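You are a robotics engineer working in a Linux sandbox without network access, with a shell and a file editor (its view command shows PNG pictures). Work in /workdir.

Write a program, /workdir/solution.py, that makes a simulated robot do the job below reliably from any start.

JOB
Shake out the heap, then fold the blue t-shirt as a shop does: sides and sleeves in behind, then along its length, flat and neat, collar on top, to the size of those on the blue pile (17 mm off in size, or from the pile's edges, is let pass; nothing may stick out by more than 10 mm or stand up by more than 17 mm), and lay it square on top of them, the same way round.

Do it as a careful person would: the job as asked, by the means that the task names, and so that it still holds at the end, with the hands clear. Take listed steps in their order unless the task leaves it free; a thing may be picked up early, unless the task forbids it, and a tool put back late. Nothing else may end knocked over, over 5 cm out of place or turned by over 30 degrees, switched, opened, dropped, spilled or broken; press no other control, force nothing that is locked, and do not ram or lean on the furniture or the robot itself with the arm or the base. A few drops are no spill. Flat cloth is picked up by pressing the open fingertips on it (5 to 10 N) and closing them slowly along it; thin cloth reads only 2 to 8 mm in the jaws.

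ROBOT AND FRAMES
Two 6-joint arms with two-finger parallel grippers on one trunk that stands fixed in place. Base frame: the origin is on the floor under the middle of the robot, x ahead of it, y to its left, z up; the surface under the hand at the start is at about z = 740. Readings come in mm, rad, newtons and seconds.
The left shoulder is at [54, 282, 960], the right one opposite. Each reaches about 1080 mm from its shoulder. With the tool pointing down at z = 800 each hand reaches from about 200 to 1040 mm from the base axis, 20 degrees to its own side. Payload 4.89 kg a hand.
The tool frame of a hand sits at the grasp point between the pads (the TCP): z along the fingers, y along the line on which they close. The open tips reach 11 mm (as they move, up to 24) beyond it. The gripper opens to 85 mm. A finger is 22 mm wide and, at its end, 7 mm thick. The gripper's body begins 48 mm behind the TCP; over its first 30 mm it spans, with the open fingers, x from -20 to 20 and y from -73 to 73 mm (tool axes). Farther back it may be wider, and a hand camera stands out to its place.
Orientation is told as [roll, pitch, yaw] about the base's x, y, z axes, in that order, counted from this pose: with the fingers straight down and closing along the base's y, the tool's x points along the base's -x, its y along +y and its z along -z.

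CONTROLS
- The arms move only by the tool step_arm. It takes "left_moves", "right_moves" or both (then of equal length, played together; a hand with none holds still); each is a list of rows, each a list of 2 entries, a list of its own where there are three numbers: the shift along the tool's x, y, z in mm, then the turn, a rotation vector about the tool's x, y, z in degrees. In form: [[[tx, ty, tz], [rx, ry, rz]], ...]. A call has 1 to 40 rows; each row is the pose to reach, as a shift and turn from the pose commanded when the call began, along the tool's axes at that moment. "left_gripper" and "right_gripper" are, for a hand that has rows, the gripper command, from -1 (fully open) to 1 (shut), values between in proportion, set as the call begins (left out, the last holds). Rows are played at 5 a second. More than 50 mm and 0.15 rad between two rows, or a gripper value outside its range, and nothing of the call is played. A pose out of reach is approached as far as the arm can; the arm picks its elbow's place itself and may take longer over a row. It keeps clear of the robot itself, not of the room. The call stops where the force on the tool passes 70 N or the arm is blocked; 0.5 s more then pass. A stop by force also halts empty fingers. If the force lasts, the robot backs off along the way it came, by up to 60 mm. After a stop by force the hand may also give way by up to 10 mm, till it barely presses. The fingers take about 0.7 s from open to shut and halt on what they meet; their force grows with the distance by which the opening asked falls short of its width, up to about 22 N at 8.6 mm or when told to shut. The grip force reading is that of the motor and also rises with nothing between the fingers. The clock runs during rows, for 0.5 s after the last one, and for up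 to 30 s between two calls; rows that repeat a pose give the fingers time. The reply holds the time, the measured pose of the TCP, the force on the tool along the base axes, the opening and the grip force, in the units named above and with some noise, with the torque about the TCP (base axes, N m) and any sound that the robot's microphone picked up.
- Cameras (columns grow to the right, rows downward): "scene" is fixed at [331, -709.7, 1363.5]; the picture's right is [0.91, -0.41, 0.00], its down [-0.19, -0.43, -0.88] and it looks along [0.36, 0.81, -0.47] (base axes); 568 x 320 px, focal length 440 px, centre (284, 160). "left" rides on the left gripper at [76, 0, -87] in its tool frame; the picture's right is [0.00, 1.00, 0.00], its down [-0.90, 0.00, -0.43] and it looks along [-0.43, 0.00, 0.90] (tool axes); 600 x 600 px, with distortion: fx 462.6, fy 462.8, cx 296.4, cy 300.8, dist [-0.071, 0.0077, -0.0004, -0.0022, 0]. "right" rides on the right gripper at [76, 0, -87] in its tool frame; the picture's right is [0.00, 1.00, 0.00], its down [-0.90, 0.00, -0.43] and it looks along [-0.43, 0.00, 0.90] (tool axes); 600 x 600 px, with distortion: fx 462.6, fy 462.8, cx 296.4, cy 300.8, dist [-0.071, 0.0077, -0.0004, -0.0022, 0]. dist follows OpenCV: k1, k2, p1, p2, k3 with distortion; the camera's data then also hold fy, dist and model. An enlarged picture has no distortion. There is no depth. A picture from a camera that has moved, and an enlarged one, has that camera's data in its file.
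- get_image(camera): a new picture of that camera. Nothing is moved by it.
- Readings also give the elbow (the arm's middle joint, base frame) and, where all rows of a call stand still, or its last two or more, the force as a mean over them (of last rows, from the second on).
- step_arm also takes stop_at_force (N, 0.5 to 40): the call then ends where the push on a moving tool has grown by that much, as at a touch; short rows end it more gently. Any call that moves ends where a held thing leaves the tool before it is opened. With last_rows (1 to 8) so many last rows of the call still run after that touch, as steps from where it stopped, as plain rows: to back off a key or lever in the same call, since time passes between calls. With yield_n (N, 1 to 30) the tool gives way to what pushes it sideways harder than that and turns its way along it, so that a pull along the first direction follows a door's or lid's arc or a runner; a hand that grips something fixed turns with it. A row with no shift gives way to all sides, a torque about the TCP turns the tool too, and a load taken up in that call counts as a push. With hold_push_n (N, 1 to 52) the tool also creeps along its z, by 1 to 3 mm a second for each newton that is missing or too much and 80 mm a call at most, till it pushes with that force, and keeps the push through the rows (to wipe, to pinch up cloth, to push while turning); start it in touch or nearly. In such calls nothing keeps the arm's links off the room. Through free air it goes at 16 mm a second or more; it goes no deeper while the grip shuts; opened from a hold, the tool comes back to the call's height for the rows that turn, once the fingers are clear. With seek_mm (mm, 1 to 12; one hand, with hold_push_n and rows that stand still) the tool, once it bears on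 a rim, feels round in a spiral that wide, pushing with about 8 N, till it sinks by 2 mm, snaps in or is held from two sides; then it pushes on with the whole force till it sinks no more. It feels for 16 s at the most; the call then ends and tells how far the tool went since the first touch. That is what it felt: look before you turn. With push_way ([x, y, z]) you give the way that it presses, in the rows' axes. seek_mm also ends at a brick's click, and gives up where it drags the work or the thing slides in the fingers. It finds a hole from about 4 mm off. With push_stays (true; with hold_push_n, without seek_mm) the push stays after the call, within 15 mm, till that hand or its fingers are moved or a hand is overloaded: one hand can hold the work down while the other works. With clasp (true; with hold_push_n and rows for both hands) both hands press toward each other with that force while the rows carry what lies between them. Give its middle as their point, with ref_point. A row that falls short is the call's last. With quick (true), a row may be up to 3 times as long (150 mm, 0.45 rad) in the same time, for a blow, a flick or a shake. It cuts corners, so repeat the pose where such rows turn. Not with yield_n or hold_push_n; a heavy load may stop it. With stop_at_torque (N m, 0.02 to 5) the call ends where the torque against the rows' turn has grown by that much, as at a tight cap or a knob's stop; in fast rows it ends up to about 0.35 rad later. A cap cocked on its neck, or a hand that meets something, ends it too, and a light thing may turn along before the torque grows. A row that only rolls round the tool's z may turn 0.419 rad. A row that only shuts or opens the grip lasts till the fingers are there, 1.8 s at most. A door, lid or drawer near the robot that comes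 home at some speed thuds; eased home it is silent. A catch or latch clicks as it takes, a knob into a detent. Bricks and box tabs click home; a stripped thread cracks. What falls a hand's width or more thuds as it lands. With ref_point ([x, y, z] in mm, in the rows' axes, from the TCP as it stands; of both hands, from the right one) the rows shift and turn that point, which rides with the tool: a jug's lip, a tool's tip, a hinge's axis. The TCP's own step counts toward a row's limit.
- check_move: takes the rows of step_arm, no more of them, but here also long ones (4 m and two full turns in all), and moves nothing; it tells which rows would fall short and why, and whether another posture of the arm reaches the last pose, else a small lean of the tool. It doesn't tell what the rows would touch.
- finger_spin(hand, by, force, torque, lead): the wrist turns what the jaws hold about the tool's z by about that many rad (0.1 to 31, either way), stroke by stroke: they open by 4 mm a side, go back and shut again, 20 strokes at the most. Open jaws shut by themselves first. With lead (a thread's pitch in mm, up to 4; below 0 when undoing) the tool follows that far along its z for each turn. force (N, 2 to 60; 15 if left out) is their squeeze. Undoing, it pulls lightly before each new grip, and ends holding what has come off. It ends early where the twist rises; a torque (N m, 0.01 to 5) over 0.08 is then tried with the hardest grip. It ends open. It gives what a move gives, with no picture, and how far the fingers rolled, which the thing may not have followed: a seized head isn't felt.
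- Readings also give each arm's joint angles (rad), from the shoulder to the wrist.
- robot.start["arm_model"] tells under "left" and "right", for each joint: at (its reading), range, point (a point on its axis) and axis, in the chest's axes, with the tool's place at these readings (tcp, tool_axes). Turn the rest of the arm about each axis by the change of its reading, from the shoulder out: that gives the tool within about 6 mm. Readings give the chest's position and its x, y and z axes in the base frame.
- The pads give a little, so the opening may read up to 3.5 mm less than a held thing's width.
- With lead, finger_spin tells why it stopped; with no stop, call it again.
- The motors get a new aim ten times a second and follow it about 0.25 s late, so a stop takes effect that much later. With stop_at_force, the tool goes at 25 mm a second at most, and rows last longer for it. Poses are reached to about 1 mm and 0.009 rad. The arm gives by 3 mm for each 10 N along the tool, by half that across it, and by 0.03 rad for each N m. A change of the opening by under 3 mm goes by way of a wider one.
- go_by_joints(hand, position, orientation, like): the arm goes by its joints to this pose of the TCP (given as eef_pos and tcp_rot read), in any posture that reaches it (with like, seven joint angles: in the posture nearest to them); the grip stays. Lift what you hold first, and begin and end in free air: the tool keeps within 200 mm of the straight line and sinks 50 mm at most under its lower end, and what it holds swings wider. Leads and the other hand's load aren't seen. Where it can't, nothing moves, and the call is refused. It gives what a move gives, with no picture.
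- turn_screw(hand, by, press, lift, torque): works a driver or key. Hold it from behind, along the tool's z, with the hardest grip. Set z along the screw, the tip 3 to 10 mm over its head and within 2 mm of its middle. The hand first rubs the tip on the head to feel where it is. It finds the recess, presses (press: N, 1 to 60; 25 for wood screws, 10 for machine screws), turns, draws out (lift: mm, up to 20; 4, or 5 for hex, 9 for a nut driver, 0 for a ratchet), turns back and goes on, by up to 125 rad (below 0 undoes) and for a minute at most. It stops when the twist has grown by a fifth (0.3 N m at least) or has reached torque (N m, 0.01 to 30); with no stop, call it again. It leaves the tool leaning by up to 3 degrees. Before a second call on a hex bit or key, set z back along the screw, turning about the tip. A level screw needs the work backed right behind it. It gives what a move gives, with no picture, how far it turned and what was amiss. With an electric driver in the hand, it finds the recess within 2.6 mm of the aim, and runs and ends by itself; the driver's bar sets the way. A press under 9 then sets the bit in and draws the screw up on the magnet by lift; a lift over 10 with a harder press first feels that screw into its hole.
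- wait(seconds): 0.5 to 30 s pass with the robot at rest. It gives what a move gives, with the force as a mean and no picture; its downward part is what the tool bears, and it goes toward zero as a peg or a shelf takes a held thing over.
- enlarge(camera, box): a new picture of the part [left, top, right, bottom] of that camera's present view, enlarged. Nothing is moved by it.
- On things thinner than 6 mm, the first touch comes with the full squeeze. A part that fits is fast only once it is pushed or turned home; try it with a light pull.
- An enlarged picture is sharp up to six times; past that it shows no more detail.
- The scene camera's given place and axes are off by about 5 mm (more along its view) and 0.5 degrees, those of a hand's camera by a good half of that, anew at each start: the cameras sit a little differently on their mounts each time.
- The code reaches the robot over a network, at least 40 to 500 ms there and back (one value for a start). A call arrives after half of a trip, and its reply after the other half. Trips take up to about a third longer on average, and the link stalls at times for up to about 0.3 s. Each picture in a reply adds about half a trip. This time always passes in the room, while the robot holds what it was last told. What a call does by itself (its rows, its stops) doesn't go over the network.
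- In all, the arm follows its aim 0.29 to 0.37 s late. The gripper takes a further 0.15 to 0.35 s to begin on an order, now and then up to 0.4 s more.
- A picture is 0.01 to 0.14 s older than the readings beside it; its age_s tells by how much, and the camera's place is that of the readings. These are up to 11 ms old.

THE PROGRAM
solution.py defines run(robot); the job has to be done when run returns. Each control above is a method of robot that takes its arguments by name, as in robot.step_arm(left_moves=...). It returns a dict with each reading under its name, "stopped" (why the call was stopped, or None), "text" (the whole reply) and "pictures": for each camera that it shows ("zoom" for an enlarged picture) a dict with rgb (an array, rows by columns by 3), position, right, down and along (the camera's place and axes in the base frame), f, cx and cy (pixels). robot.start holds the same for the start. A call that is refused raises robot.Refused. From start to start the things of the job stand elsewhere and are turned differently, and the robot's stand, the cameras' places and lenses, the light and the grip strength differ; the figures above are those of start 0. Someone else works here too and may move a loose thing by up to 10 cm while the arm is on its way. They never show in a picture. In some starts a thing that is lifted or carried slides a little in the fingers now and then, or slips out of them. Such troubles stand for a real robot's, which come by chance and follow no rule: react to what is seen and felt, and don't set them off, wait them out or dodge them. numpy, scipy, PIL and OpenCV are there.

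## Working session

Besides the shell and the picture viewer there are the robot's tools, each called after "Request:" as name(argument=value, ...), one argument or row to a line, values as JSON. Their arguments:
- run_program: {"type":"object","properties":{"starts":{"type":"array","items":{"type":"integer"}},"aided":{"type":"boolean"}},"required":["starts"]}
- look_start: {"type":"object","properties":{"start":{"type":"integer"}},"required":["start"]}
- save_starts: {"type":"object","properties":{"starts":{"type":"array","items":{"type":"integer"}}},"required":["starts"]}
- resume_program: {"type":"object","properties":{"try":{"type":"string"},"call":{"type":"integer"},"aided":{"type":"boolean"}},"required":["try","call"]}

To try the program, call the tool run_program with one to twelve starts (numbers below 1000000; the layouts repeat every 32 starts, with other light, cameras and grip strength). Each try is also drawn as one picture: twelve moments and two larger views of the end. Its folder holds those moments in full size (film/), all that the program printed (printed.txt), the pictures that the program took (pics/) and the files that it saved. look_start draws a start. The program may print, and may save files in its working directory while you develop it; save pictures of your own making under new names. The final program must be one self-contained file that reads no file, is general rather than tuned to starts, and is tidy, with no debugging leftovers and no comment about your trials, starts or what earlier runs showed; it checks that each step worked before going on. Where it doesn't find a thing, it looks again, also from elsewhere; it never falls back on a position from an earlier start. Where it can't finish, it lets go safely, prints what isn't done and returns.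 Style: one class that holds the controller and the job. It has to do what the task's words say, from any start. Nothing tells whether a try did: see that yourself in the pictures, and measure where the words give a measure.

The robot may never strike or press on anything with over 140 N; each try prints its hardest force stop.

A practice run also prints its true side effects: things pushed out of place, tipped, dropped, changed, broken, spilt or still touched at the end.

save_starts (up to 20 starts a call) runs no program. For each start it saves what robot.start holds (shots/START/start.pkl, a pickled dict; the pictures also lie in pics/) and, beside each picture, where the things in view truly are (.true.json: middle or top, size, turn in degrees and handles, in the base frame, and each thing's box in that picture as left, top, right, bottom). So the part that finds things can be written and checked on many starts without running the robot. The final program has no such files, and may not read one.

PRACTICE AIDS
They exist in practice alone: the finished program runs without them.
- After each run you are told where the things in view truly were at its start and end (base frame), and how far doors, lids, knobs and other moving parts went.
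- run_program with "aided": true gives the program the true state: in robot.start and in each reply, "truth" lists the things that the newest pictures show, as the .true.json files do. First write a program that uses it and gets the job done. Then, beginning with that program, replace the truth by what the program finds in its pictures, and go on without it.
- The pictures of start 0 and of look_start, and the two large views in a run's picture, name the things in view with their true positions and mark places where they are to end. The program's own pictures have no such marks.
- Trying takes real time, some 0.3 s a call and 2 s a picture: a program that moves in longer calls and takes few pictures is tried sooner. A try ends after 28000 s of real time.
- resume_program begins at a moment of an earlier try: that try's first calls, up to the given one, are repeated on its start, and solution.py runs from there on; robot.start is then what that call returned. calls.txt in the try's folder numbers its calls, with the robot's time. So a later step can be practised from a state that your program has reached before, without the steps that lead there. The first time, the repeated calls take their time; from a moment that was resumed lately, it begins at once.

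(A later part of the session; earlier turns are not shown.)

```bash
cd /workdir; sed -n 720,1130p dev/main.py
```

```text
            top = self.reachable(hand, shifted(self.aim[hand], height=TABLE + 540 - self.aim[hand][2]))
            self.move([{other: shifted(self.aim[other], height=60)}], grip=50)
            self.move([{hand: top, other: self.parked(other, aside=True)}])
            self.carry([{hand: self.reachable(hand, pose(start, 540, yaw))}])
            self.shake([hand])
            self.carry([{hand: self.reachable(hand, q)} for q in (pose(start, 490, yaw), pose(end, 25, yaw))])
        self.release(held or HANDS, 50)

    # ---------------------------------------------------------------- shaking out

    def open_by_tips(self, view, outline, vary):
        """Takes two far corners, draws the cloth taut between them, shakes it and lays it down."""
        tips, pairs = self.tips(outline), []
        for a in tips:
            for b in tips:
                gap = a[0] - b[0]
                if np.linalg.norm(gap) > 160 and gap[1] > 0.45 * np.linalg.norm(gap):
                    pairs.append((min(gap[1], 300) + 500 * (a[2] + b[2]) + vary * self.random.uniform(0, 150), a, b))
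        for _, a, b in sorted(pairs, key=lambda pair: -pair[0]):
            targets = self.grasp_poses([a[0], b[0]], [normal(a[1]), normal(b[1])], 0.3)
            if targets:
                break
        else:
            return self.open_by_one_tip(view, outline)
        frame = self.open_spot()
        if not self.pinch(targets, view, 40):
            return
        self.laid_in = None
        top = self.abreast(to_table(frame, (100, 0)), frame[1], max(80.0, self.span() / 2 - 20), 520)
        done = self.carry(self.hoist(HANDS, outline.mean(0), 520) + [top])
        for _ in range(2):
            done = done and self.tauten(500, 20) and self.shake(HANDS)
        if not (done and self.drape(to_table(frame, (355, 0)), frame[1], 325)):
            self.put_down()

    def open_by_one_tip(self, view, outline, height=0.0):
        """Takes one corner, shakes the cloth out from it and lays it in a line, that corner to the other side."""
        middle = outline.mean(0)
        for place, inward, _ in sorted(self.tips(outline), key=lambda tip: -tip[2] - self.random.uniform(0, 0.15)):
            hand = "right" if place[1] > middle[1] else "left"
            target = self.grasp_pose(hand, place, normal(inward), 0.0, slack=1.2, height=height)
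            if target is not None:
                if self.pinch({hand: target}, view, 40, aside=True):
                    self.carry(self.hoist([hand], middle, 540))
                    self.put_down()
                return
        raise RuntimeError("the shirt lies out of reach")

    def edge_poses(self, frame, places, inward, slack, height=0.0):
        """Grasp poses for two places of an edge across the frame; set deeper in the cloth where there is no room."""
        for deeper in (0, 18):
            points = to_table(frame, np.array(places) + (inward * deeper, 0))
            if not np.isfinite(points).all():
                break
            points = points[np.argsort(-points[:, 1])]
            across = unit(points[0] - points[1])
            targets = self.grasp_poses(points, [normal(across)] * 2, slack, height) if across[1] > 0.35 else None
            if targets:
                return targets
        return None

    def open_by_edge(self, view, outline, targets, spot, level, **manner):
        """Takes two places of the hem or the shoulders (at u = level), shakes the shirt and lays it in the spot."""
        if not self.pinch(targets, view):
            return
        way, span = spot[1] * np.sign(level - LENGTH / 2), self.span()
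        end, hang = to_table(spot, (level, 0)), max(level, LENGTH - level) - 6
        top = self.abreast(end - way * (hang - 50), way, span / 2 - 2, hang + 75)
        self.laid_in = spot
        if not (self.carry(self.hoist(HANDS, outline.mean(0), hang + 75) + [top]) and self.tauten(span + 30, 6)
                and self.shake(HANDS) and self.drape(end, way, hang, **manner)):
            self.put_down()

    def open_by_hem(self, view, outline, frame):
        targets = self.edge_poses(frame, [(self.edge(outline, frame, v, False) + 6, v) for v in (145, -145)], 1, 0.9)
        if targets:
            self.open_by_edge(view, outline, targets, self.passing_spot(), 6, short=25)
        return bool(targets)

    def shoulder(self, outline, frame, side):
        """Where to pinch that shoulder: as far out as its seam lies open; by the collar if it is folded in."""
        seam_u, seam_v = np.array(YOKE[1::-1] + SLEEVE[:1:-1]).T
        for v in range(145, 100, -10):
            u = self.edge(outline, frame, side * v, True)
            if u > np.interp(v, seam_v, seam_u) - (22 if v > 120 else 55):
                return min(u - 6, 392), side * v
        return self.edge(outline, frame, side * 62, True), side * 62

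    def open_by_shoulders(self, view, outline, frame, places=None, height=0.0):
        places = places or [self.shoulder(outline, frame, side) for side in (1, -1)]
        self.note("shoulders", np.array(places).ravel())  #DBG
        targets = self.edge_poses(frame, places, -1, 1.2, height)
        if targets:
            self.open_by_edge(view, outline, targets, self.folding_spot(), np.mean(places, 0)[0], brush=self.brush)
        return bool(targets)

    def open_sleeves(self, view, outline, frame):
        """Draws both cuffs out along the table if a sleeve lies tucked in; False where that is not called for."""
        cuffs = {side: self.cuff(outline, frame, side) for side in sorted((1, -1), key=lambda s: -s * frame[1][0])}
        if to_frame(frame, outline)[:, 0].max() < 400 or not any(175 < v < 230 for _, v in cuffs.values()):
            return False
        inside = np.argwhere(region(outline)) + MAP_ORIGIN
        tips = [to_table(frame, (u, side * v)) for side, (u, v) in cuffs.items()]
        places = [tip + 13 * unit(inside[np.linalg.norm(inside - tip, axis=1) < 25].mean(0) - tip) for tip in tips]
        targets = self.grasp_poses(places, [frame[1]] * 2, 0.9) if abs(frame[1][0]) > 0.5 else None
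        self.note("cuffs", np.ravel(list(cuffs.values())), bool(targets))  #DBG
        if targets and self.pinch(targets, view, 32):
            ends = [to_table(frame, (u + np.clip(312 - u, -25, 35), side * max(v - 10, 230 * (v > 172))))
                    for side, (u, v) in cuffs.items()]
            across = unit(ends[0] - ends[1])
            if self.carry([self.offset(HANDS, height=18)]):
                self.carry([self.eased({h: pose(end, 22, targets[h][3]) for h, end in zip(HANDS, ends)})], stop_at_force=2.5)
                self.log("drawn")  #DBG
                self.carry([{h: shifted(self.aim[h], -8 * SIDE[h] * across, -10) for h in HANDS}])
            self.release(HANDS, 24)
        return bool(targets)

    def lies_ready(self, outline, frame, tries):
        """Whether the open shirt is fit to be folded; a little less is asked after each try."""
        sleeve, body = self.flaws(outline, frame)
        clear = sample(self.room, to_table(frame, mirrored(BODY))).min() > -12
        return clear and frame[1][0] < -0.85 and sleeve > 4000 - 700 * tries and body < 13 + 2 * tries

    def shake_out(self):
        """Spreads the shirt face down, collar near and sleeves open; gives its view, outline and frame."""
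        steps, tries = [], 0
        for _ in range(36):
            view, outline = self.find_shirt(650 if steps or self.laid_in else 450)
            state, frame = self.recognise(outline)
            frame = frame or self.laid_in
            face_up = self.is_print(view, region(outline)).sum() > 800
            reversed_ = state == "flat" and abs(frame[1][0]) > 0.5 and face_up != (frame[1][0] > 0)
            usable, last = state and not reversed_, steps[-1] if steps else None
            lays = [step for step in steps if step != "sleeves"]
            yoke = frame and self.find_yoke(outline, frame)
            if state == "flat" and not face_up and last not in ("hem", "sleeves"):
                if self.lies_ready(outline, frame, tries):
                    return view, outline, (frame[0], unit(to_table(yoke or frame, (LENGTH, 0)) - frame[0]))
                tries += 1
            if not yoke and state and (state == "flat" or last == "sleeves"):
                yoke = (to_table(frame, (min(to_frame(frame, outline)[:, 0].max() - LENGTH, 0), 0)), frame[1])
            rest_shoulders = last == "shoulders" and lays[-3:] == ["shoulders"] * 3
            if usable and last != "sleeves" and steps[-6:].count("sleeves") < 2 and self.open_sleeves(view, outline, frame):
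                steps.append("sleeves")
            elif yoke and not reversed_ and not rest_shoulders and self.open_by_shoulders(view, outline, yoke):
                steps.append("shoulders")
            elif usable and lays[-3:] != ["hem"] * 3 and self.open_by_hem(view, outline, frame):
                steps.append("hem")
            elif reversed_ or lays[-3:] == ["tips"] * 3:
                self.open_by_one_tip(view, outline)
                steps.append("one tip")
            else:
                self.open_by_tips(view, outline, vary=bool(steps))
                steps.append("tips")
            self.log("step " + steps[-1])  #DBG
        raise RuntimeError("the shirt would not lie flat")

    # ---------------------------------------------------------------- folding

    def corner_move(self, outline, frame, side, line):
        """(start, end, landing height) that fold the corner of the hem in along that line."""
        u = np.nan_to_num(self.edge(outline, frame, side * 135, False)) + 14
        local = to_frame(frame, outline) * (1, side)
        v = local[np.abs(local[:, 0] - u - 18) < 18, 1].max(initial=100) - 7
        return (*to_table(frame, [(u, side * v), (u + 2, side * (2 * line - v + 5))]), 14)

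    def cuff_move(self, outline, frame, side, line, reach):
        """The same for the cuff, which lay that far out while the shirt was flat."""
        u, v = self.cuff(outline, frame, side) - (0, 12)
        end = max(u, CUFF[0]), side * (2 * line - (max(v, reach - 12) + CUFF[1]) / 2 + 5)
        return (*to_table(frame, [(u, side * v), end]), 16 if side > 0 else 22)

    def fold_poses(self, moves):
        """{hand: (grasp pose, move)} for one move or for two at once; None if the hands cannot do them."""
        if len(moves) == 1:
            start, end, _ = moves[0]
            hand = self.nearest_hand(start, end)
            target = self.grasp_pose(hand, start, end - start, 0.0, slack=0.9)
            return None if target is None else {hand: (target, moves[0])}
        cuff, corner = moves
        moves = [corner, cuff] if cuff[0][1] + cuff[1][1] < -100 else [cuff, corner]
        targets = self.grasp_poses([start for start, _, _ in moves], [end - start for start, end, _ in moves], 0.6)
        ends = self.eased({h: pose(end, 0) for h, (_, end, _) in zip(HANDS, moves)})
        if not targets or any(np.linalg.norm(q[4:]) > 0.95 for q in ends.values()):
            return None
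        return {h: (targets[h], move) for h, move in zip(HANDS, moves)}

    def turn_over(self, view, plan):
        """Pinches an edge of the cloth and carries it over in an arc; False if it could not be taken."""
        if not plan or not self.pinch({h: target for h, (target, _) in plan.items()}, view, 30):
            return False
        arc = [self.eased({h: pose(start + (end - start) * share, 2 + np.linalg.norm(end - start) * rise + (landing - 2) * settle, target[3])
                           for h, (target, (start, end, landing)) in plan.items()})
               for share, rise, settle in ((0.1, 0.25, 0), (0.28, 0.42, 0), (0.5, 0.485, 0), (0.72, 0.4, 0.3), (0.9, 0.2, 0.8), (1, 0, 1))]
        arc[-1] = {h: shifted(q, height=14 * np.sin(np.linalg.norm(q[4:]))) for h, q in arc[-1].items()}
        self.carry(arc, step=30, rest=1)
        self.log("over")  #DBG
        self.release(list(plan), 18, 26 * unit(sum(end - start for _, (start, end, _) in plan.values())))
        return True

    def fold_side(self, view, outline, frame, side, line):
        """Folds a side in along the line (its distance at the STATIONS); gives the new view and outline, or None.

        Both hands take cuff and corner at once where they reach; else one takes the corner first.
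        """
        corner, reach = self.corner_move(outline, frame, side, line[0]), self.cuff(outline, frame, side)[1]
        plan = self.fold_poses([self.cuff_move(outline, frame, side, line[1], reach), corner]) if side < 0 else None
        if not plan:
            if not self.turn_over(view, self.fold_poses([corner])):
                return None
            view, outline = self.find_shirt(600, 6)
            plan = self.fold_poses([self.cuff_move(outline, frame, side, line[1], reach)])
        return self.find_shirt(600, 6) if self.turn_over(view, plan) else None

    def profile(self, outline, frame, last=400):  #DBG
        u, v = to_frame(frame, outline).T  #DBG
        rows = [v[np.abs(u - a) < 5] for a in range(15, last, 40)]  #DBG
        self.note("profile", np.array([r.max() if len(r) else 0 for r in rows]).round(), np.array([r.min() if len(r) else 0 for r in rows]).round())  #DBG

    def fold_sides(self, view, outline, frame):
        """Folds both sides and sleeves in; gives the strip's view, outline and frame, or None if it is not neat."""
        self.laid_in = frame
        seen = self.fold_side(view, outline, frame, 1, FOLD_LINE)
        if not seen:
            return None
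        first, stray = self.border(seen[1], frame, 1, 375)
        self.note("first side", first, stray)  #DBG
        self.profile(seen[1], frame)  #DBG
        if np.abs(first - FOLD_LINE).max() > 18 + self.leeway or stray > 13 + self.leeway:
            return None
        seen = self.fold_side(*seen, frame, -1, 2 * FOLD_LINE - first)
        if not seen:
            return None
        self.profile(seen[1], frame)  #DBG
        frame, widths, stray = self.centred(seen[1], frame, 375)
        self.note("widths", widths, stray)  #DBG
        self.laid_in = frame
        neat = (np.abs(widths - STRIP_WIDTH) < vec(20, 14) + self.leeway).all() and stray < 13 + self.leeway
        return (*seen, frame) if neat else None

    def fold_length(self, view, outline, frame):
        """Carries the hem over to the shoulders with both hands; gives the fold's frame, or None.

        The hem first goes straight up, which draws the collar out to where both arms have room.
        """
        targets = self.edge_poses(frame, [(self.edge(outline, frame, v, False) + 6, v) for v in (65, -65)], 1, 0.3, 2)
        if not targets or not self.pinch(targets, view, 32):
            return None
        neck = to_frame(frame, outline)[:, 0].max()
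        flap = {h: neck - PACKET_LENGTH - to_frame(frame, q[:2])[0] for h, q in targets.items()}

        def arc(*stages):
            return [self.eased({h: shifted(q, frame[1] * (share * flap[h] + onward), z) for h, q in targets.items()})
                    for share, onward, z in stages]

        if not self.carry(arc((0, 5, 50), (0, 0, 165), (0.3, 0, 165), (0.65, 0, 160), (1.1, 0, 120)), step=30, rest=1):
            self.release(HANDS)
            return None
        seen = [to_frame(frame, o) for h in HANDS for o in outlines(self.is_blue(self.top_view(self.picture(h), 6, False)), 1500)]
        drawn = np.clip(neck - max((o[np.abs(o[:, 1]) < 80, 0].max(initial=0) for o in seen), default=0), 30, 130)
        self.note("hem fold", list(flap.values()), neck, "drawn", drawn, [neck - o[np.abs(o[:, 1]) < 80, 0].max(initial=0) for o in seen])  #DBG
        self.carry(arc((2, -drawn - 65, 78), (2, -drawn - 43, 43), (2, -drawn - 27, 22)), step=25, rest=1)
        self.log("hem over")  #DBG
        self.release(HANDS, 20, 24 * frame[1])
        self.seen_at = to_table(frame, (neck - drawn - PACKET_LENGTH / 2, 0))
        return to_table(frame, (neck - drawn - PACKET_LENGTH, 0)), frame[1]

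    # ---------------------------------------------------------------- stacking

    def measure_pile(self, hand):
        for _ in range(3):
            piles = self.pile_in(self.top_view(self.look(self.pile[0], 420, hand), PILE_HEIGHT - 3))
            piles = [pile for pile in piles if np.linalg.norm(pile[0] - self.pile[0]) < 40]
            if piles:
                self.pile = piles[0]
                self.note("pile", self.pile[0], np.degrees(bearing(self.pile[1])))  #DBG
                return
            self.find_pile()
        raise RuntimeError("the blue pile is not to be seen")

    def measure_packet(self, hand, frame):
        """The packet's view, its frame, the places to pinch its fold and its length; None if it is not neat."""
        pic = self.look(to_table(frame, (PACKET_LENGTH / 2, 0)), 420, hand)
        view = self.top_view(pic, 12)
        outline = self.on_table(self.chart(pic, view, 12))
        if outline is None:
            return None
        self.show_view(view, outline)  #DBG
        fold = np.nan_to_num(np.median([self.edge(outline, frame, v, False) for v in range(-60, 61, 15)]), nan=99)
        frame, _, stray = self.centred(outline, (to_table(frame, (fold, 0)), frame[1]), 170)
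        u, v = to_frame(frame, outline).T
        length = min(PACKET_LENGTH - fold, u.max())
        filled = cv2.contourArea(np.float32(outline)) / (np.ptp(u) * np.ptp(v))
        self.note("packet", length, PACKET_LENGTH - fold, u.max(), "width", np.ptp(v), stray, filled)  #DBG
        self.profile(outline, frame, 220)  #DBG
        errors = length - PACKET_LENGTH, u.max() - length - 8, np.ptp(v) - PILE_WIDTH - 5, stray
        if np.abs(errors).max() > 30 or filled < 0.72:
            return None
        return view, frame, [(self.edge(outline, frame, v, False) + 10, v) for v in (66, -66)], length

    def follow_pile(self, hand):
        """With the packet hanging over it, looks whether the pile has been moved."""
        for pile in self.pile_in(self.top_view(self.picture(hand), PILE_HEIGHT - 3, fingers_open=False)):
            self.note("pile under the hands", to_frame(self.pile, pile[0]), np.degrees(wrap(bearing(pile[1]) - bearing(self.pile[1]))))  #DBG
            if 15 < np.linalg.norm(pile[0] - self.pile[0]) < 130:
                self.pile = pile

    def transfer(self, hand, frame, length, height):
        """Lifts the packet, held by its fold, and draws it over the pile so that it lands face up."""
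        half, end = self.span() / 2 + 1, 20 - length / 2

        def over(*stages):
            return [self.abreast(to_table(self.pile, (u, 0)), -self.pile[1], half, z) for u, z in stages]

        rise = [self.abreast(to_table(frame, (u, 0)), frame[1], half, z) for u, z in ((35, 80 + height), (110, 185 + height), (150, 295))]
        self.laid_in = None
        done = self.carry(rise + over((120, 295)), step=35, rest=1)
        if done:
            self.follow_pile(hand)
            done = self.carry(over((165, 285), (160, 235), (70, 205), (0, 150), (end + 45, 92), (end + 20, 70), (end, 60)), step=22, rest=1)
        if not done and self.holding():
            self.put_down()
            return False
        self.log("on pile")  #DBG
        self.release(HANDS, 30)
        return done or not self.fell_on_table(hand)

    def fell_on_table(self, hand):
        pic = self.look((self.pile[0] + self.seen_at) / 2, 720, hand)
        outline = self.on_table(self.chart(pic, self.top_view(pic, 4), 4))
        if outline is not None:
            self.seen_at = outline.mean(0)
        return outline is not None

    def misfit(self, outline, printed):
        """How far the packet is shifted and turned on the pile, and how far any of it stands over the edges."""
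        u, v = to_frame(self.pile, outline).T
        near = np.nan_to_num(np.median([self.edge(outline, self.pile, line, False) for line in range(-60, 61, 15)]))
        left, right = (np.interp(80, STATIONS, self.border(outline, (to_table(self.pile, (-100, 0)), self.pile[1]), side, 170)[0])
                       for side in (1, -1))
        half = vec(PILE_LENGTH, PILE_WIDTH) / 2
        shift = np.maximum(vec(u.max(), left) - half, 0) - np.maximum(-vec(near, right) - half, 0)
        return shift, wrap(bearing(printed[1]) - bearing(self.pile[1])), (np.abs([u, v]).max(1) - half).max()

    def stack(self, frame):
        """Lays the packet on the pile and checks it there: lays it anew if it is askew, takes it off if it is untidy."""
        hand = self.nearest_hand(frame[0], to_table(self.pile, (150, 0)))
        self.measure_pile(hand)
        packet = self.measure_packet(hand, frame)
        if not packet:
            return False
        view, frame, places, length = packet
        for height in (0, PILE_HEIGHT, PILE_HEIGHT):
            targets = self.edge_poses(frame, places, 1, 0.0, height + 8)
            if not targets or not self.pinch(targets, view, 46):
                if height:
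                    continue
                return False
            if not self.transfer(hand, frame, length, height):
                return False
            pic = self.look(self.pile[0], 420, hand)
            self.show_result(pic)  #DBG
            view = self.top_view(pic, PILE_HEIGHT + 17)
            outline = min(outlines(self.is_blue(view), 20000), key=lambda o: np.linalg.norm(o.mean(0) - self.pile[0]), default=None)
            if outline is None:
                return False
            printed = self.pile_in(self.top_view(pic, PILE_HEIGHT + 24))
            if not printed:
                self.open_by_one_tip(view, outline, PILE_HEIGHT)
                return False
            shift, turn, proud = self.misfit(outline, printed[0])
            self.note("RESULT misfit", shift, np.degrees(turn), proud)  #DBG
            axis = heading(bearing(self.pile[1]) + turn * (abs(turn) > 0.12))
            frame, places = (to_table(self.pile, shift) - axis * PILE_LENGTH / 2, axis), [(10, 66), (10, -66)]
            if np.abs(shift).max() < 13 and abs(turn) < 0.09 + self.leeway / 100 and proud < 11.5 + self.leeway:
                return True
            if proud - np.abs(shift).max() > 8 and abs(turn) < 0.12:
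                break
        collar = (to_table(frame, (PILE_LENGTH - LENGTH, 0)), frame[1])
        if not self.open_by_shoulders(view, outline, collar, [(LENGTH - 30, 66), (LENGTH - 30, -66)], PILE_HEIGHT + 8):
            self.open_by_one_tip(view, outline, PILE_HEIGHT)
        return False

    # ---------------------------------------------------------------- the job

    def fold_and_stack(self):
        self.find_pile()
        for self.leeway in (0, 0, 3, 6, 12):
            strip = self.fold_sides(*self.shake_out())
            fold = strip and self.fold_length(*strip)
            if fold and self.stack(fold):
                return
            self.log("step again")  #DBG
        raise RuntimeError("the shirt would not fold neatly")

    def run(self):
        try:
            self.fold_and_stack()
        except (RuntimeError, self.robot.Refused) as trouble:
            print(f"The shirt is not folded and on the pile: {trouble}.")
            if self.holding():
                self.put_down()
        self.move([{h: self.parked(h) for h in HANDS}], grip=85)


def run(robot):
    ShirtFolder(robot).run()
```

```bash
cd /workdir; cat dev/debug.py dev/m1.py dev/build.sh dev/sum.sh dev/res.py dev/strip.py
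```

```text
import sys, time, traceback
sys.stdout = open("log.txt", "w", buffering=1)


class Tap:
    """Passes calls on and keeps the newest truth."""
    def __init__(self, robot):
        self._r = robot; self.start = robot.start; self.Refused = robot.Refused; self.truth = {}; self.calls = 0
        self.keep(robot.start)
    def keep(self, reply):
        for t in reply.get("truth", []) or []:
            self.truth[t["name"] + (str(round(t["centre"][2] / 21)) if t["name"].startswith("folded") else "")] = t
        return reply
    def __getattr__(self, name):
        def call(**k):
            self.calls += 1
            return self.keep(getattr(self._r, name)(**k))
        return call


class Debug(ShirtFolder):
    brush = 22
    def __init__(self, robot):
        self.t0 = time.time(); self.shots = 0
        super().__init__(Tap(robot))
    def note(self, *a):
        print("   ", *[np.round(x, 2) if isinstance(x, (float, np.floating, np.ndarray, list)) else x for x in a])
    def log(self, tag):
        s = self.state
        print(f"[{s['time_s']:.0f}s r{time.time() - self.t0:.0f} c{self.robot.calls}] {tag}",
              *[f"{h[0]}:{np.round(self.measured(h)[:3] - [0, 0, TABLE]).astype(int).tolist()} L{np.linalg.norm(self.aim[h][4:]):.2f} F{s[h + '_ft_force']} w{s[h + '_grip_width']} g{s[h + '_finger_force']}" for h in HANDS])
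    def heard(self, short):
        if short:
            extra = [l for l in self.state["text"].split("\n") if not l.startswith(("left_", "right_", "chest", "time", "left j", "right j", "stops so"))]
            if "changed by as much" in str(self.state["stopped"]): return
            print("    SHORT c", self.robot.calls, self.state["stopped"], str(extra)[:300] if not self.state["stopped"] else "")
    def shirt(self):
        t = self.robot.truth.get("blue t-shirt")
        if t:
            print("    truth top", t["top_z"] - TABLE, "open", t["lies_open"], "c", t["centre"], "own", np.array(t["own_corners"]).astype(int).tolist(), "neck", t["neck"])
    def show_view(self, view, outline):
        self.shots += 1
        c = cells((outline.min(0) + outline.max(0)) / 2)
        im = cv2.copyMakeBorder(view[..., ::-1], 300, 300, 300, 300, 0)[c[0]:c[0] + 600, c[1]:c[1] + 600].copy()
        if len(outline) < 200:
            for p in cells(outline) - c + 300: im[p[0], p[1]] = (0, 255, 255)
        cv2.imwrite(f"top{self.shots:02d}.png", im)
        print("    view", self.shots, "c", self.robot.calls, "origin", (c - 300 + MAP_ORIGIN).tolist())
        self.shirt()
    def show_survey(self, views, free):
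        im = np.where(views[1] > 0, views[1], views[0])[..., ::-1].copy()
        im[free == 0] //= 2
        shirt = mirrored(BODY + SLEEVE + YOKE)
        self.spots = {"collar near": self.folding_spot(), "collar far": self.passing_spot(), "open": self.open_spot()}
        for k, col in (("collar near", (0, 255, 255)), ("collar far", (0, 255, 0))):
            cv2.polylines(im, [cells(to_table(self.spots[k], shirt))[:, ::-1].copy()], 1, col, 2)
        cv2.polylines(im, [cells(to_table(self.spots["open"], mirrored([(0, 190), (260, 245), (385, 245)])))[:, ::-1].copy()], 1, (255, 0, 255), 2)
        cv2.polylines(im, [cells(to_table(self.pile, mirrored([(-114, 94), (114, 94), (130, 0)])))[:, ::-1].copy()], 1, (0, 0, 255), 2)
        cv2.imwrite(f"survey{self.shots:02d}.png", im[50:850:2, 200:1800:2])
        self.note("survey pile", self.pile[0], np.degrees(bearing(self.pile[1])), "shirt", self.seen_at, {k: (v[0].tolist(), round(np.degrees(bearing(v[1])))) for k, v in self.spots.items()})
        for k, t in self.robot.truth.items():
            if k.startswith("folded"): self.note("   true", t["centre"], t["yaw"] + 90)
    def show_result(self, pic):
        view = self.top_view(pic, PILE_HEIGHT + 14)
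        self.show_view(view, to_table(self.pile, dotted(mirrored([(-114, 0), (-114, 94), (114, 94), (114, 0)]))))
        o = min(outlines(self.is_blue(view), 20000), key=lambda o: np.linalg.norm(o.mean(0) - self.pile[0]))
        u, v = to_frame(self.pile, o).T
        f = lambda a: np.round(a).astype(int).tolist()
        print("    RESULT left", f([v[np.abs(u - a) < 12].max() for a in range(-96, 97, 32)]), "right", f([v[np.abs(u - a) < 12].min() for a in range(-96, 97, 32)]),
              "near", f([u[np.abs(v - a) < 15].min() for a in range(-70, 71, 35)]), "far", f([u[np.abs(v - a) < 15].max() for a in range(-70, 71, 35)]))
        for fr in self.pile_in(self.top_view(pic, PILE_HEIGHT + 22)):
            self.note("RESULT print", to_frame(self.pile, fr[0]), np.degrees(wrap(bearing(fr[1]) - bearing(self.pile[1]))))
        t, p = self.robot.truth.get("blue t-shirt"), self.robot.truth.get("folded blue t-shirt37")
        if t and p:
            fr = (vec(*p["centre"][:2]), heading(np.radians(p["yaw"] + 90)))
            print("    RESULT true top", t["top_z"] - 781, "corners", f(to_frame(fr, np.array(t["corners"])[:, :2])), "own", f(to_frame(fr, np.array(t["own_corners"])[:, :2])),
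                  "neck", f(to_frame(fr, vec(*t["neck"][:2]))), "pile est", f(to_frame(fr, self.pile[0])), round(np.degrees(wrap(bearing(self.pile[1]) - bearing(fr[1]))), 1))
    def finale(self):
        hand = self.nearest_hand(self.pile[0])
        print("    finale from c", self.robot.calls)
        for dy in (-45, 45):
            q = self.view_pose(hand, self.pile[0], 400)
            self.move([{hand: shifted(q, (0, dy))}], grip=85, rest=2); self.picture(hand)
        self.move([{hand: pose(to_table(self.pile, (210, 0)), 130, 0, (-0.8, 0))}], grip=85, rest=2); self.picture(hand)
        self.move([{h: self.parked(h) for h in HANDS}], grip=85)
        self.robot.get_image(camera="scene")
        self.shirt()
        for k, t in self.robot.truth.items():
            if "blue" in k: print("   ", k, t["centre"], t.get("size"), t.get("yaw"))


def run(robot):
    job = Debug(robot)
    try:
        main(job)
    except Exception:
        traceback.print_exc(file=sys.stdout)
    job.log("end")
def main(job):
    log, misfit = job.log, job.misfit
    t0 = job.state["time_s"]
    def limited(tag):
        log(tag)
        if tag.startswith("step") and job.state["time_s"] > t0 + 470: raise RuntimeError("time")
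    job.log = limited
    k = int(abs(job.state["left_eef_pos"][0]) * 10 + abs(job.state["right_eef_pos"][1]) * 10)
    job.brush = (0, 22)[k % 2]
    def strict(*a):
        shift, turn, proud = misfit(*a)
        if job.state["time_s"] < t0 + 290:
            print("    RESULT misfit (forced redo)", shift.round(), np.degrees(turn).round(1), proud.round(1))
            proud = 40.0
        return shift, turn, proud
    job.misfit = strict
    print("VARIANT brush", job.brush)
    job.run()
    job.finale()
cd /workdir; cat dev/main.py dev/debug.py dev/$1.py > solution.py; python3 -m py_compile solution.py
# sum.sh run starts...
r=$1; shift
for s in "$@"; do f=runs/${r}_start$s/log.txt; echo "== $s $(grep VARIANT $f)"; grep -E "step |RESULT (true|misfit)|SHORT|Error|put down|first side|widths|packet|not folded" $f | sed -E 's/ l:\[.*//; s/ own .* neck/ neck/; s/ pile est.*//' | cut -c1-170 | tr '\n' ';' | sed -E 's/  +/ /g; s/\[([0-9]+)s r[0-9]+ c([0-9]+)\] step/ \1s c\2/g; s/\.([0-9])[0-9]+/.\1/g'; echo; done
import re,cv2,numpy as np,sys
run=sys.argv[1]; size=int(sys.argv[2]); rows=[]
for s in sys.argv[3:]:
    L=open(f'runs/{run}_start{s}/log.txt').read().split('\n')
    last=None;sel=[];flat=None
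    for i,l in enumerate(L):
        m=re.match(r'\s+view (\d+)',l)
        if m: last=int(m.group(1))
        if l.strip().startswith('sleeves ['): flat=last
        if l.strip().startswith('widths'): sel=[flat,last]
        if l.strip().startswith('packet'): sel.append(last)
        if 'RESULT misfit' in l: sel.append(last); break
    row=[]
    for n,k in enumerate(sel[:4]):
        im=cv2.imread(f'runs/{run}_start{s}/top{k:02d}.png'); h=(280,240,160,150)[n]
        im=cv2.resize(im[300-h:300+h,300-h:300+h],(size,size),interpolation=cv2.INTER_AREA if 2*h>size else cv2.INTER_CUBIC)
        c=size//2; im=np.uint8(np.clip(im*(150/np.median(im[c-40:c+40,c-40:c+40,0])),0,255))
        cv2.putText(im,f'{s}:{k}',(3,14),0,0.5,(0,255,255),1); row.append(im)
    rows.append(np.vstack(row+[np.zeros((size,size,3),'u1')]*(4-len(row))))
cv2.imwrite('view/m.png',np.hstack(rows))
import sys,cv2,glob,numpy as np
# strip.py out size first last run starts...   (rows of top views, cropped; negative = from the end)
out,size,a,b,run=sys.argv[1],int(sys.argv[2]),int(sys.argv[3]),int(sys.argv[4]),sys.argv[5]
rows=[]
for s in sys.argv[6:]:
    fs=sorted(glob.glob(f'runs/{run}_start{s}/top*.png'))[a:b or None]; row=[]
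    for f in fs:
        im=cv2.imread(f); g=im.astype(int); m=np.uint8((g[...,0]>1.15*g[...,2]+3))
        n,l,st,_=cv2.connectedComponentsWithStats(m); k=1+st[1:,4].argmax()
        h=int(min(300,max(150,max(st[k,2:4])/2+22)))
        im=cv2.resize(im[300-h:300+h,300-h:300+h],(size,size),interpolation=cv2.INTER_AREA if 2*h>size else cv2.INTER_CUBIC)
        im=np.uint8(np.clip(im*(150/max(60,np.median(g[...,0][l==k]))),0,255))
        cv2.putText(im,f'{s}:{f[-6:-4]}',(3,14),0,0.5,(0,255,255),1); row.append(im)
    rows.append(row)
if max(map(len,rows))==1: rows=[[r[0] for r in rows[i:i+4]] for i in range(0,len(rows),4)]
n=max(map(len,rows))
cv2.imwrite(out,np.vstack([np.hstack(r+[np.zeros((size,size,3),'u1')]*(n-len(r))) for r in rows]))
```

```bash
cd /workdir; ls runs | tail -30 | tr '\n' ' '; bash dev/sum.sh 024 $(ls runs | grep 024_ | sed 's/.*start//') | cut -c1-900; python3 dev/res.py 024 230 $(ls runs | grep 024_ | sed 's/.*start//' | head -8)
```

```text
023_start47 023_start5 023_start6 023_start7 023_start8 023_start9 024_start10 024_start11 024_start12 024_start40 024_start66 024_start69 024_start70 024_start71 024_start73 024_start77 024_start78 024_start79 025_start100 025_start101 025_start102 025_start103 025_start105 025_start106 025_start109 025_start110 025_start111 025_start96 025_start97 025_start98 == 10 VARIANT brush 22
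 67s c25 tips; 100s c40 hem; 127s c53 sleeves; 160s c68 hem; 188s c83 sleeves; 224s c99 shoulders; 256s c114 sleeves; 292s c130 hem; 324s c145 sleeves; 359s c161 shoulders;The shirt is not folded and on the pile: time.;[359s r3158 c161] put down;
== 11 VARIANT brush 22
 54s c23 tips; 87s c39 hem; 110s c52 sleeves; 144s c67 shoulders; first side [93.7 93.3] 4.8; widths [168.1 182.5] 6.0; packet 220.7 220.7 222.0 width 192.4 2.3 0.9; RESULT true top 35.0 corners [[-111, 84], [-106, -85], [103, -83], [97, 91]] neck [106, 4]; RESULT misfit [3.3 5.3] 1.1 17.1;
== 12 VARIANT brush 0
 55s c24 tips; 88s c39 hem; 111s c52 sleeves; 146s c67 shoulders; 176s c82 sleeves; 209s c97 shoulders; first side [ 90.1 103.7] 8.7; widths [166.8 188.8] 9.3; packet 217.4 222.8 217.4 width 189.3 2.4 0.9; RESULT true top 40.0 corners [[-110, 88], [-107, -77], [90, -83], [75, 98]] neck [95, 15]; RESULT misfit [-5.5 2.9] 1.3 7.1;
== 40 VARIANT brush 22
 61s c24 tips; 96s c40 hem; 122s c53 sleeves; 159s c68 shoulders; 197s c83 shoulders; 234s c100 hem; 268s c115 sleeves; 306s c130 shoulders; first side [97.9 97.6] 6.3; widths [156.8 179.5] 6.6; packet 214.3 226.0 214.3 width 187.1 1.7 0.8; RESULT true top 34.0 corners [[-104, -84], [101, -82], [112, 85], [-93, 90]] neck [108, 8]; RESULT misfit [7.1 3.0] -0.2 7.1;
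== 66 VARIANT brush 22
 51s c22 tips; 89s c38 hem; 118s c51 sleeves; 153s c67 hem; 180s c80 sleeves; 214s c96 hem; 246s c111 sleeves; 286s c130 tips; 329s c147 shoulders; 364s c164 hem;The shirt is not folded and on the pile: time.;
== 69 VARIANT brush 0
 60s c24 tips; 92s c39 hem; 118s c52 sleeves; 151s c67 shoulders; 184s c83 sleeves; 219s c98 shoulders; 254s c116 sleeves; first side [86.2 87.0] 4.0; widths [168.3 189.7] 7.3; packet 214.2 219.8 214.2 width 188.6 3.4 0.9; RESULT true top 33.0 corners [[-108, 78], [-95, -92], [101, -83], [71, 110]] neck [103, 3]; RESULT misfit [ 5.0 -3.5] 1.0 13.8;
== 70 VARIANT brush 0
 65s c23 tips; 105s c40 hem; 131s c53 sleeves; 169s c68 shoulders; first side [88.6 97.7] 6.0; widths [159.8 184.1] 7.1; packet 233.7 237.2 233.7 width 188.1 3.9 0.8; RESULT true top 33.0 corners [[-111, 82], [-114, -88], [100, -110], [109, 63]] neck [116, -21]; RESULT misfit [ 9.2 -15.0] -5.1 22.5; RESULT true top 34.0 corners [[-117, 100], [-116, -75], [81, -99], [87, 94]] neck [100, -3]; RESULT misfit [-14.2 5.5] -3.1 15.5; RESULT true top 33.0 corners [[-110, 93], [-111, -84], [84, -108], [96, 86]] neck [105, -11]; RESULT misfit [-6.3 -3.5] -4.6 21.1; 424s c176 again;The shirt is not folded and on the pile: time.;
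== 71 VARIANT brush 0
 78s c25 tips; 121s c41 hem; 150s c54 sleeves; 191s c70 shoulders; first side [81.2 90.1] 3.9; widths [165.2 189.8] 6.8; packet 209.7 209.7 234.5 width 187.6 6.0 0.7; 313s c119 again; 364s c137 tips;The shirt is not folded and on the pile: time.;
== 73 VARIANT brush 22
 59s c24 tips; 92s c40 hem; 124s c55 sleeves; 156s c70 hem; 192s c85 sleeves; 224s c100 hem; 256s c116 sleeves; SHORT c 126 stopped in row 1 (left hand): the force on the tool passed its limit at 70 N (the readings are from after the stop); the commanded pose is now the measure; 302s c138 tips; 335s c154 hem;The shirt is not folded and on the pile: time.;
== 77 VARIANT brush 0
 57s c24 tips; 102s c41 hem; 135s c56 sleeves; 170s c72 shoulders; first side [81.1 94.5 ] 4.0; widths [166.9 188.4] 4.8; SHORT c 114 None ['left hand out of reach, approached as far as the arm can: row 6 (row 6: the arm would meet the other arm; short by 4.0 mm and 0.0 rad)']; SHORT c 115 stopped in row 2 (left hand): the arm was blocked (arm near the other arm); the commanded pose is now the measured one ; packet 208.6 208.6 225.4 width 186.8 4.4 0.8; RESULT true top 34.0 corners [[-105, 86], [-105, -83], [95, -93], [87, 102]] neck [100, -3]; RESULT misfit [-0.0 0.6] -0.0 7.4;
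== 78 VARIANT brush 22
 56s c24 tips; 88s c40 hem; 116s c53 sleeves; 147s c69 hem; 170s c82 sleeves; 202s c98 hem; 232s c113 sleeves; 272s c131 shoulders; 302s c148 sleeves; 334s c163 shoulders;The shirt is not folded and on the pile: time.;[334s r3064 c163] put down;
== 79 VARIANT brush 22
 52s c22 tips; 83s c37 hem; 107s c50 sleeves; 141s c65 shoulders; first side [87.2 98.3] 3.6; widths [169.9 187.9 ] 5.9; packet 219.1 219.1 227.2 width 189.0 1.3 0.8; RESULT true top 36.0 corners [[-108, 85], [-107, -83], [88, -91], [93, 90]] neck [101, -5]; RESULT misfit [-2.7 -0.3] -1.5 7.8;
```

View /workdir/view/m.png

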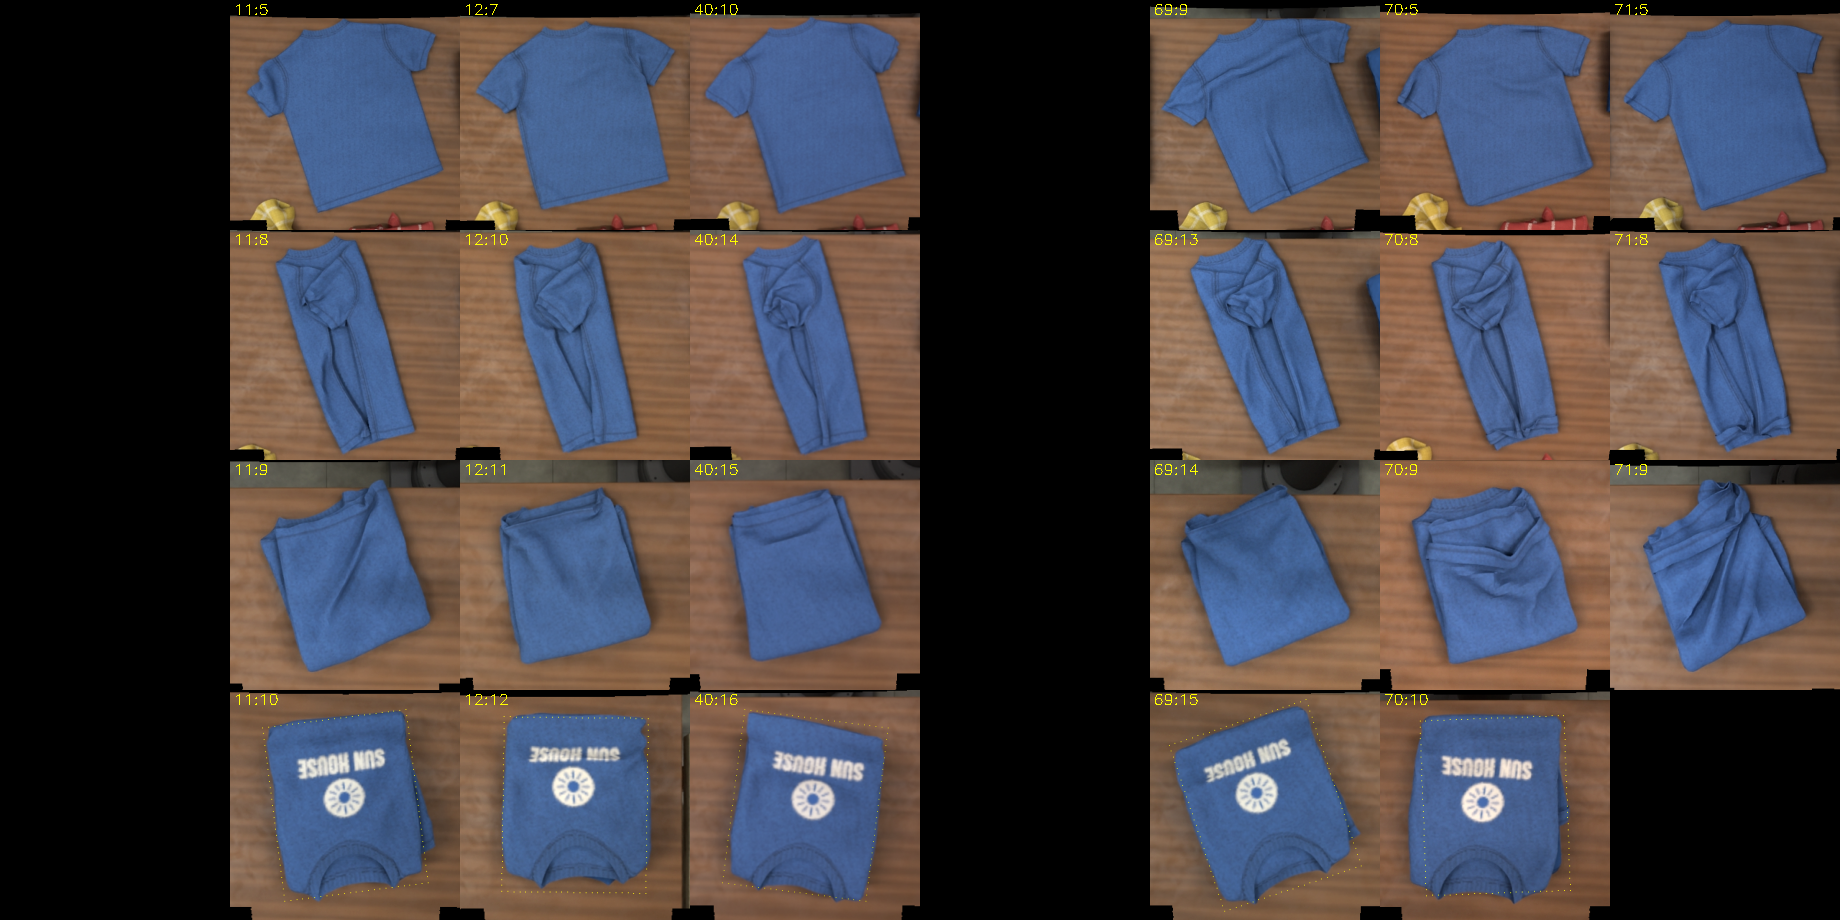

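```bash
cd /workdir; bash dev/sum.sh 025 96 97 98 100 101 102 103 105 106 109 110 111 | cut -c1-620; python3 dev/res.py 025 236 96 97 98 100 102 103 110 111
```

```text
== 96 VARIANT brush 0
 53s c21 tips; 89s c37 hem; 114s c50 sleeves; 151s c65 shoulders; first side [87.9 92.8] 6.9; widths [162.8 178.1] 7.3; packet 219.1 220.4 219.1 width 189.3 3.8 0.8; RESULT true top 36.0 corners [[-99, 85], [-102, -92], [104, -84], [100, 81]] neck [107, -4]; RESULT misfit [5.3 3.1] -0.9 16.8; 336s c147 again; 377s c163 shoulders; 413s c178 shoulders; 459s c195 shoulders; 498s c210 hem;The shirt is not folded and on the pile: time.;
== 97 VARIANT brush 0
 49s c22 tips; 82s c37 hem; 115s c52 shoulders; first side [88.8 97.4] 5.2; widths [157.7 168.5] 6.2; packet 224.2 224.2 226.2 width 172.9 2.9 0.8; RESULT true top 36.0 corners [[-111, -79], [108, -76], [101, 89], [-110, 84]] neck [109, 12]; RESULT misfit (forced redo) [5. 2.] 1.9 11.1; RESULT misfit [4.5 1.9] 1.9 40.0; 284s c134 again; 325s c151 shoulders; 360s c166 shoulders; 407s c186 tips; 451s c207 tips; 486s c225 tips;The shirt is not folded and on the pile: time.;
== 98 VARIANT brush 0
 51s c21 tips; 95s c40 tips; 130s c55 hem; 160s c68 sleeves; 202s c85 shoulders; first side [67.2 79.3] 1.4; widths [169.7 175.6] 4.4; packet 219.7 228.2 219.7 width 181.3 2.7 0.8; RESULT true top 34.0 corners [[-104, -85], [113, -84], [74, 103], [-101, 86]] neck [108, -3]; RESULT misfit [9.1 5.2] 1.9 14.8; RESULT true top 33.0 corners [[-112, -90], [100, -92], [60, 106], [-113, 79]] neck [101, -7]; RESULT misfit [-3.8 2.2] 3.0 13.3; 434s c190 again; 482s c210 shoulders;The shirt is not folded and on the pile: time.;
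== 100 VARIANT brush 0
 56s c24 tips; 90s c40 hem; 115s c53 sleeves; 148s c68 shoulders; first side [ 90.8 100.0] 5.1; widths [153.0 169.2] 6.2; packet 212.5 212.5 220.8 width 175.9 1.4 0.8; RESULT true top 40.0 corners [[-114, -82], [99, -88], [103, 66], [-106, 83]] neck [107, -7]; RESULT misfit (forced redo) [-6. 0.] -3.3 10.7; RESULT misfit [-5.9 0. ] -3.3 40.0; 317s c148 again;[345s r3221 c161] put down; 360s c168 shoulders; 407s c188 tips; 450s c208 tips; 496s c229 tips;The shirt is not folded and on the pile: time.;
== 101 VARIANT brush 0
 59s c23 tips; 93s c38 hem; 117s c51 sleeves; 153s c66 shoulders; 188s c81 shoulders; 222s c96 shoulders; 249s c110 sleeves; 292s c127 shoulders; 329s c144 hem; 362s c159 sleeves; 397s c175 shoulders; first side [91.2 88.7] 6.0; widths [166.8 169.6] 3.8; packet 216.9 216.9 216.9 width 177.5 0.9 0.9; RESULT true top 39.0 corners [[-116, 77], [-106, -85], [92, -74], [89, 89]] neck [90, 5]; RESULT misfit [-7.8 0. ] -0.5 8.9;
== 102 VARIANT brush 0
 53s c24 tips; 86s c40 hem; 114s c55 sleeves; 146s c70 shoulders; first side [81.2 85.5] 3.4; widths [159. 172.2] 5.8; packet 226.9 226.9 228.0 width 177.7 2.2 0.8; RESULT true top 39.0 corners [[-102, 84], [-110, -83], [110, -95], [106, 76]] neck [121, -9]; RESULT misfit (forced redo) [ 9. -2.] -0.2 14.2; RESULT misfit [ 9.3 -1.6] -0.2 40.0; 312s c154 again; SHORT c 163 stopped in row 1 (right hand): the force on the tool passed its limit at 70 N (the readings are from after the stop); the commanded pose is now the measur; 349s c172 shoulders; 384s c188 shoulders; 415s c203 shoulders; 461s c224 tips; 498s c243 t
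== 103 VARIANT brush 22
 58s c23 tips; 94s c39 hem; SHORT c 48 stopped in row 1 (right hand): the force on the tool passed its limit at 70 N (the readings are from after the stop); the commanded pose is now the measure; 118s c53 sleeves; 153s c69 shoulders; first side [78.2 91.0] 5.3; widths [153.3 169. ] 5.5; packet 218.6 218.6 221.4 width 176.3 1.9 0.8; RESULT true top 41.0 corners [[-101, 82], [-112, -75], [98, -93], [97, 73]] neck [101, -14]; RESULT misfit [-5.5 0. ] -2.6 8.9;
== 105 VARIANT brush 0
 65s c24 tips; 103s c40 hem; 140s c56 sleeves; 177s c71 shoulders; first side [85.5 95.5] 5.2; widths [165.6 171.9] 7.6; packet 222.6 222.6 230.4 width 186.7 8.8 0.8; RESULT true top 44.0 corners [[-108, 86], [-116, -82], [103, -58], [87, 89]] neck [102, 19]; RESULT misfit [-9.0 1.2] 3.2 16.0; SHORT c 137 None ['right hand out of reach, approached as far as the arm can: row 17 (row 17: the arm would meet the other arm; short by 23.0 mm and 0.0 rad)']; SHORT c 138 None ['right hand out of reach, approached as far as the arm can: row 1 (row 1: the arm would meet the other arm; short by 22.0 mm and 0.0 rad)']; SHORT
== 106 VARIANT brush 0
 59s c24 tips; 94s c40 hem; 126s c55 sleeves; 160s c70 shoulders; 195s c85 shoulders; 232s c101 shoulders; 266s c117 hem; 291s c130 sleeves; 328s c146 shoulders; first side [79.4 82.9] 1.1; widths [161.2 166.3] 2.4; packet 220.1 223.9 220.1 width 174.1 2.2 0.9; RESULT true top 35.0 corners [[-96, 81], [-100, -85], [107, -98], [109, 60]] neck [114, -20]; RESULT misfit [7.8 0. ] -3.5 7.8;
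== 109 VARIANT brush 22
 55s c22 tips; 105s c43 hem; 129s c56 sleeves; 163s c72 shoulders; 196s c89 sleeves; 231s c104 shoulders; first side [87.0 88.4] 5.2; widths [156.4 162.8] 5.3; 295s c138 again; 346s c159 tips; 399s c181 tips; 441s c198 hem; 496s c220 tips;The shirt is not folded and on the pile: time.;
== 110 VARIANT brush 0
 58s c25 tips; 90s c41 hem; 122s c56 sleeves; 153s c71 shoulders; 179s c84 sleeves; 211s c99 shoulders; first side [81.3 96.9] 6.6; widths [163.5 173.2] 7.5; packet 215.2 215.2 216.4 width 184.1 4.2 0.8; RESULT true top 36.0 corners [[-113, -80], [96, -84], [101, 70], [-105, 85]] neck [111, -7]; RESULT misfit [1.9 0. ] -2.4 6.6;
== 111 VARIANT brush 0
 60s c23 tips; 94s c38 hem; 119s c51 sleeves; 155s c66 shoulders; 194s c81 shoulders; first side [79.0 90.8] 3.4; widths [162.2 174.5 ] 3.7; packet 222.1 222.1 223.1 width 176.8 3.1 0.9; RESULT true top 37.0 corners [[-103, 81], [-102, -78], [132, -74], [110, 83]] neck [125, -21]; RESULT misfit [14.9 1.3] -4.1 16.3; RESULT true top 39.0 corners [[-111, 80], [-112, -83], [116, -79], [86, 93]] neck [109, -24]; RESULT misfit [-1.8 -2.4 ] -5.6 9.6; RESULT true top 38.0 corners [[-115, 82], [-112, -82], [118, -76], [81, 103]] neck [111, -22]; RESULT misfit [-0.0 4.7] -4.9 16.7; 454s c193 again; 500s c210 shoulders;The
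```

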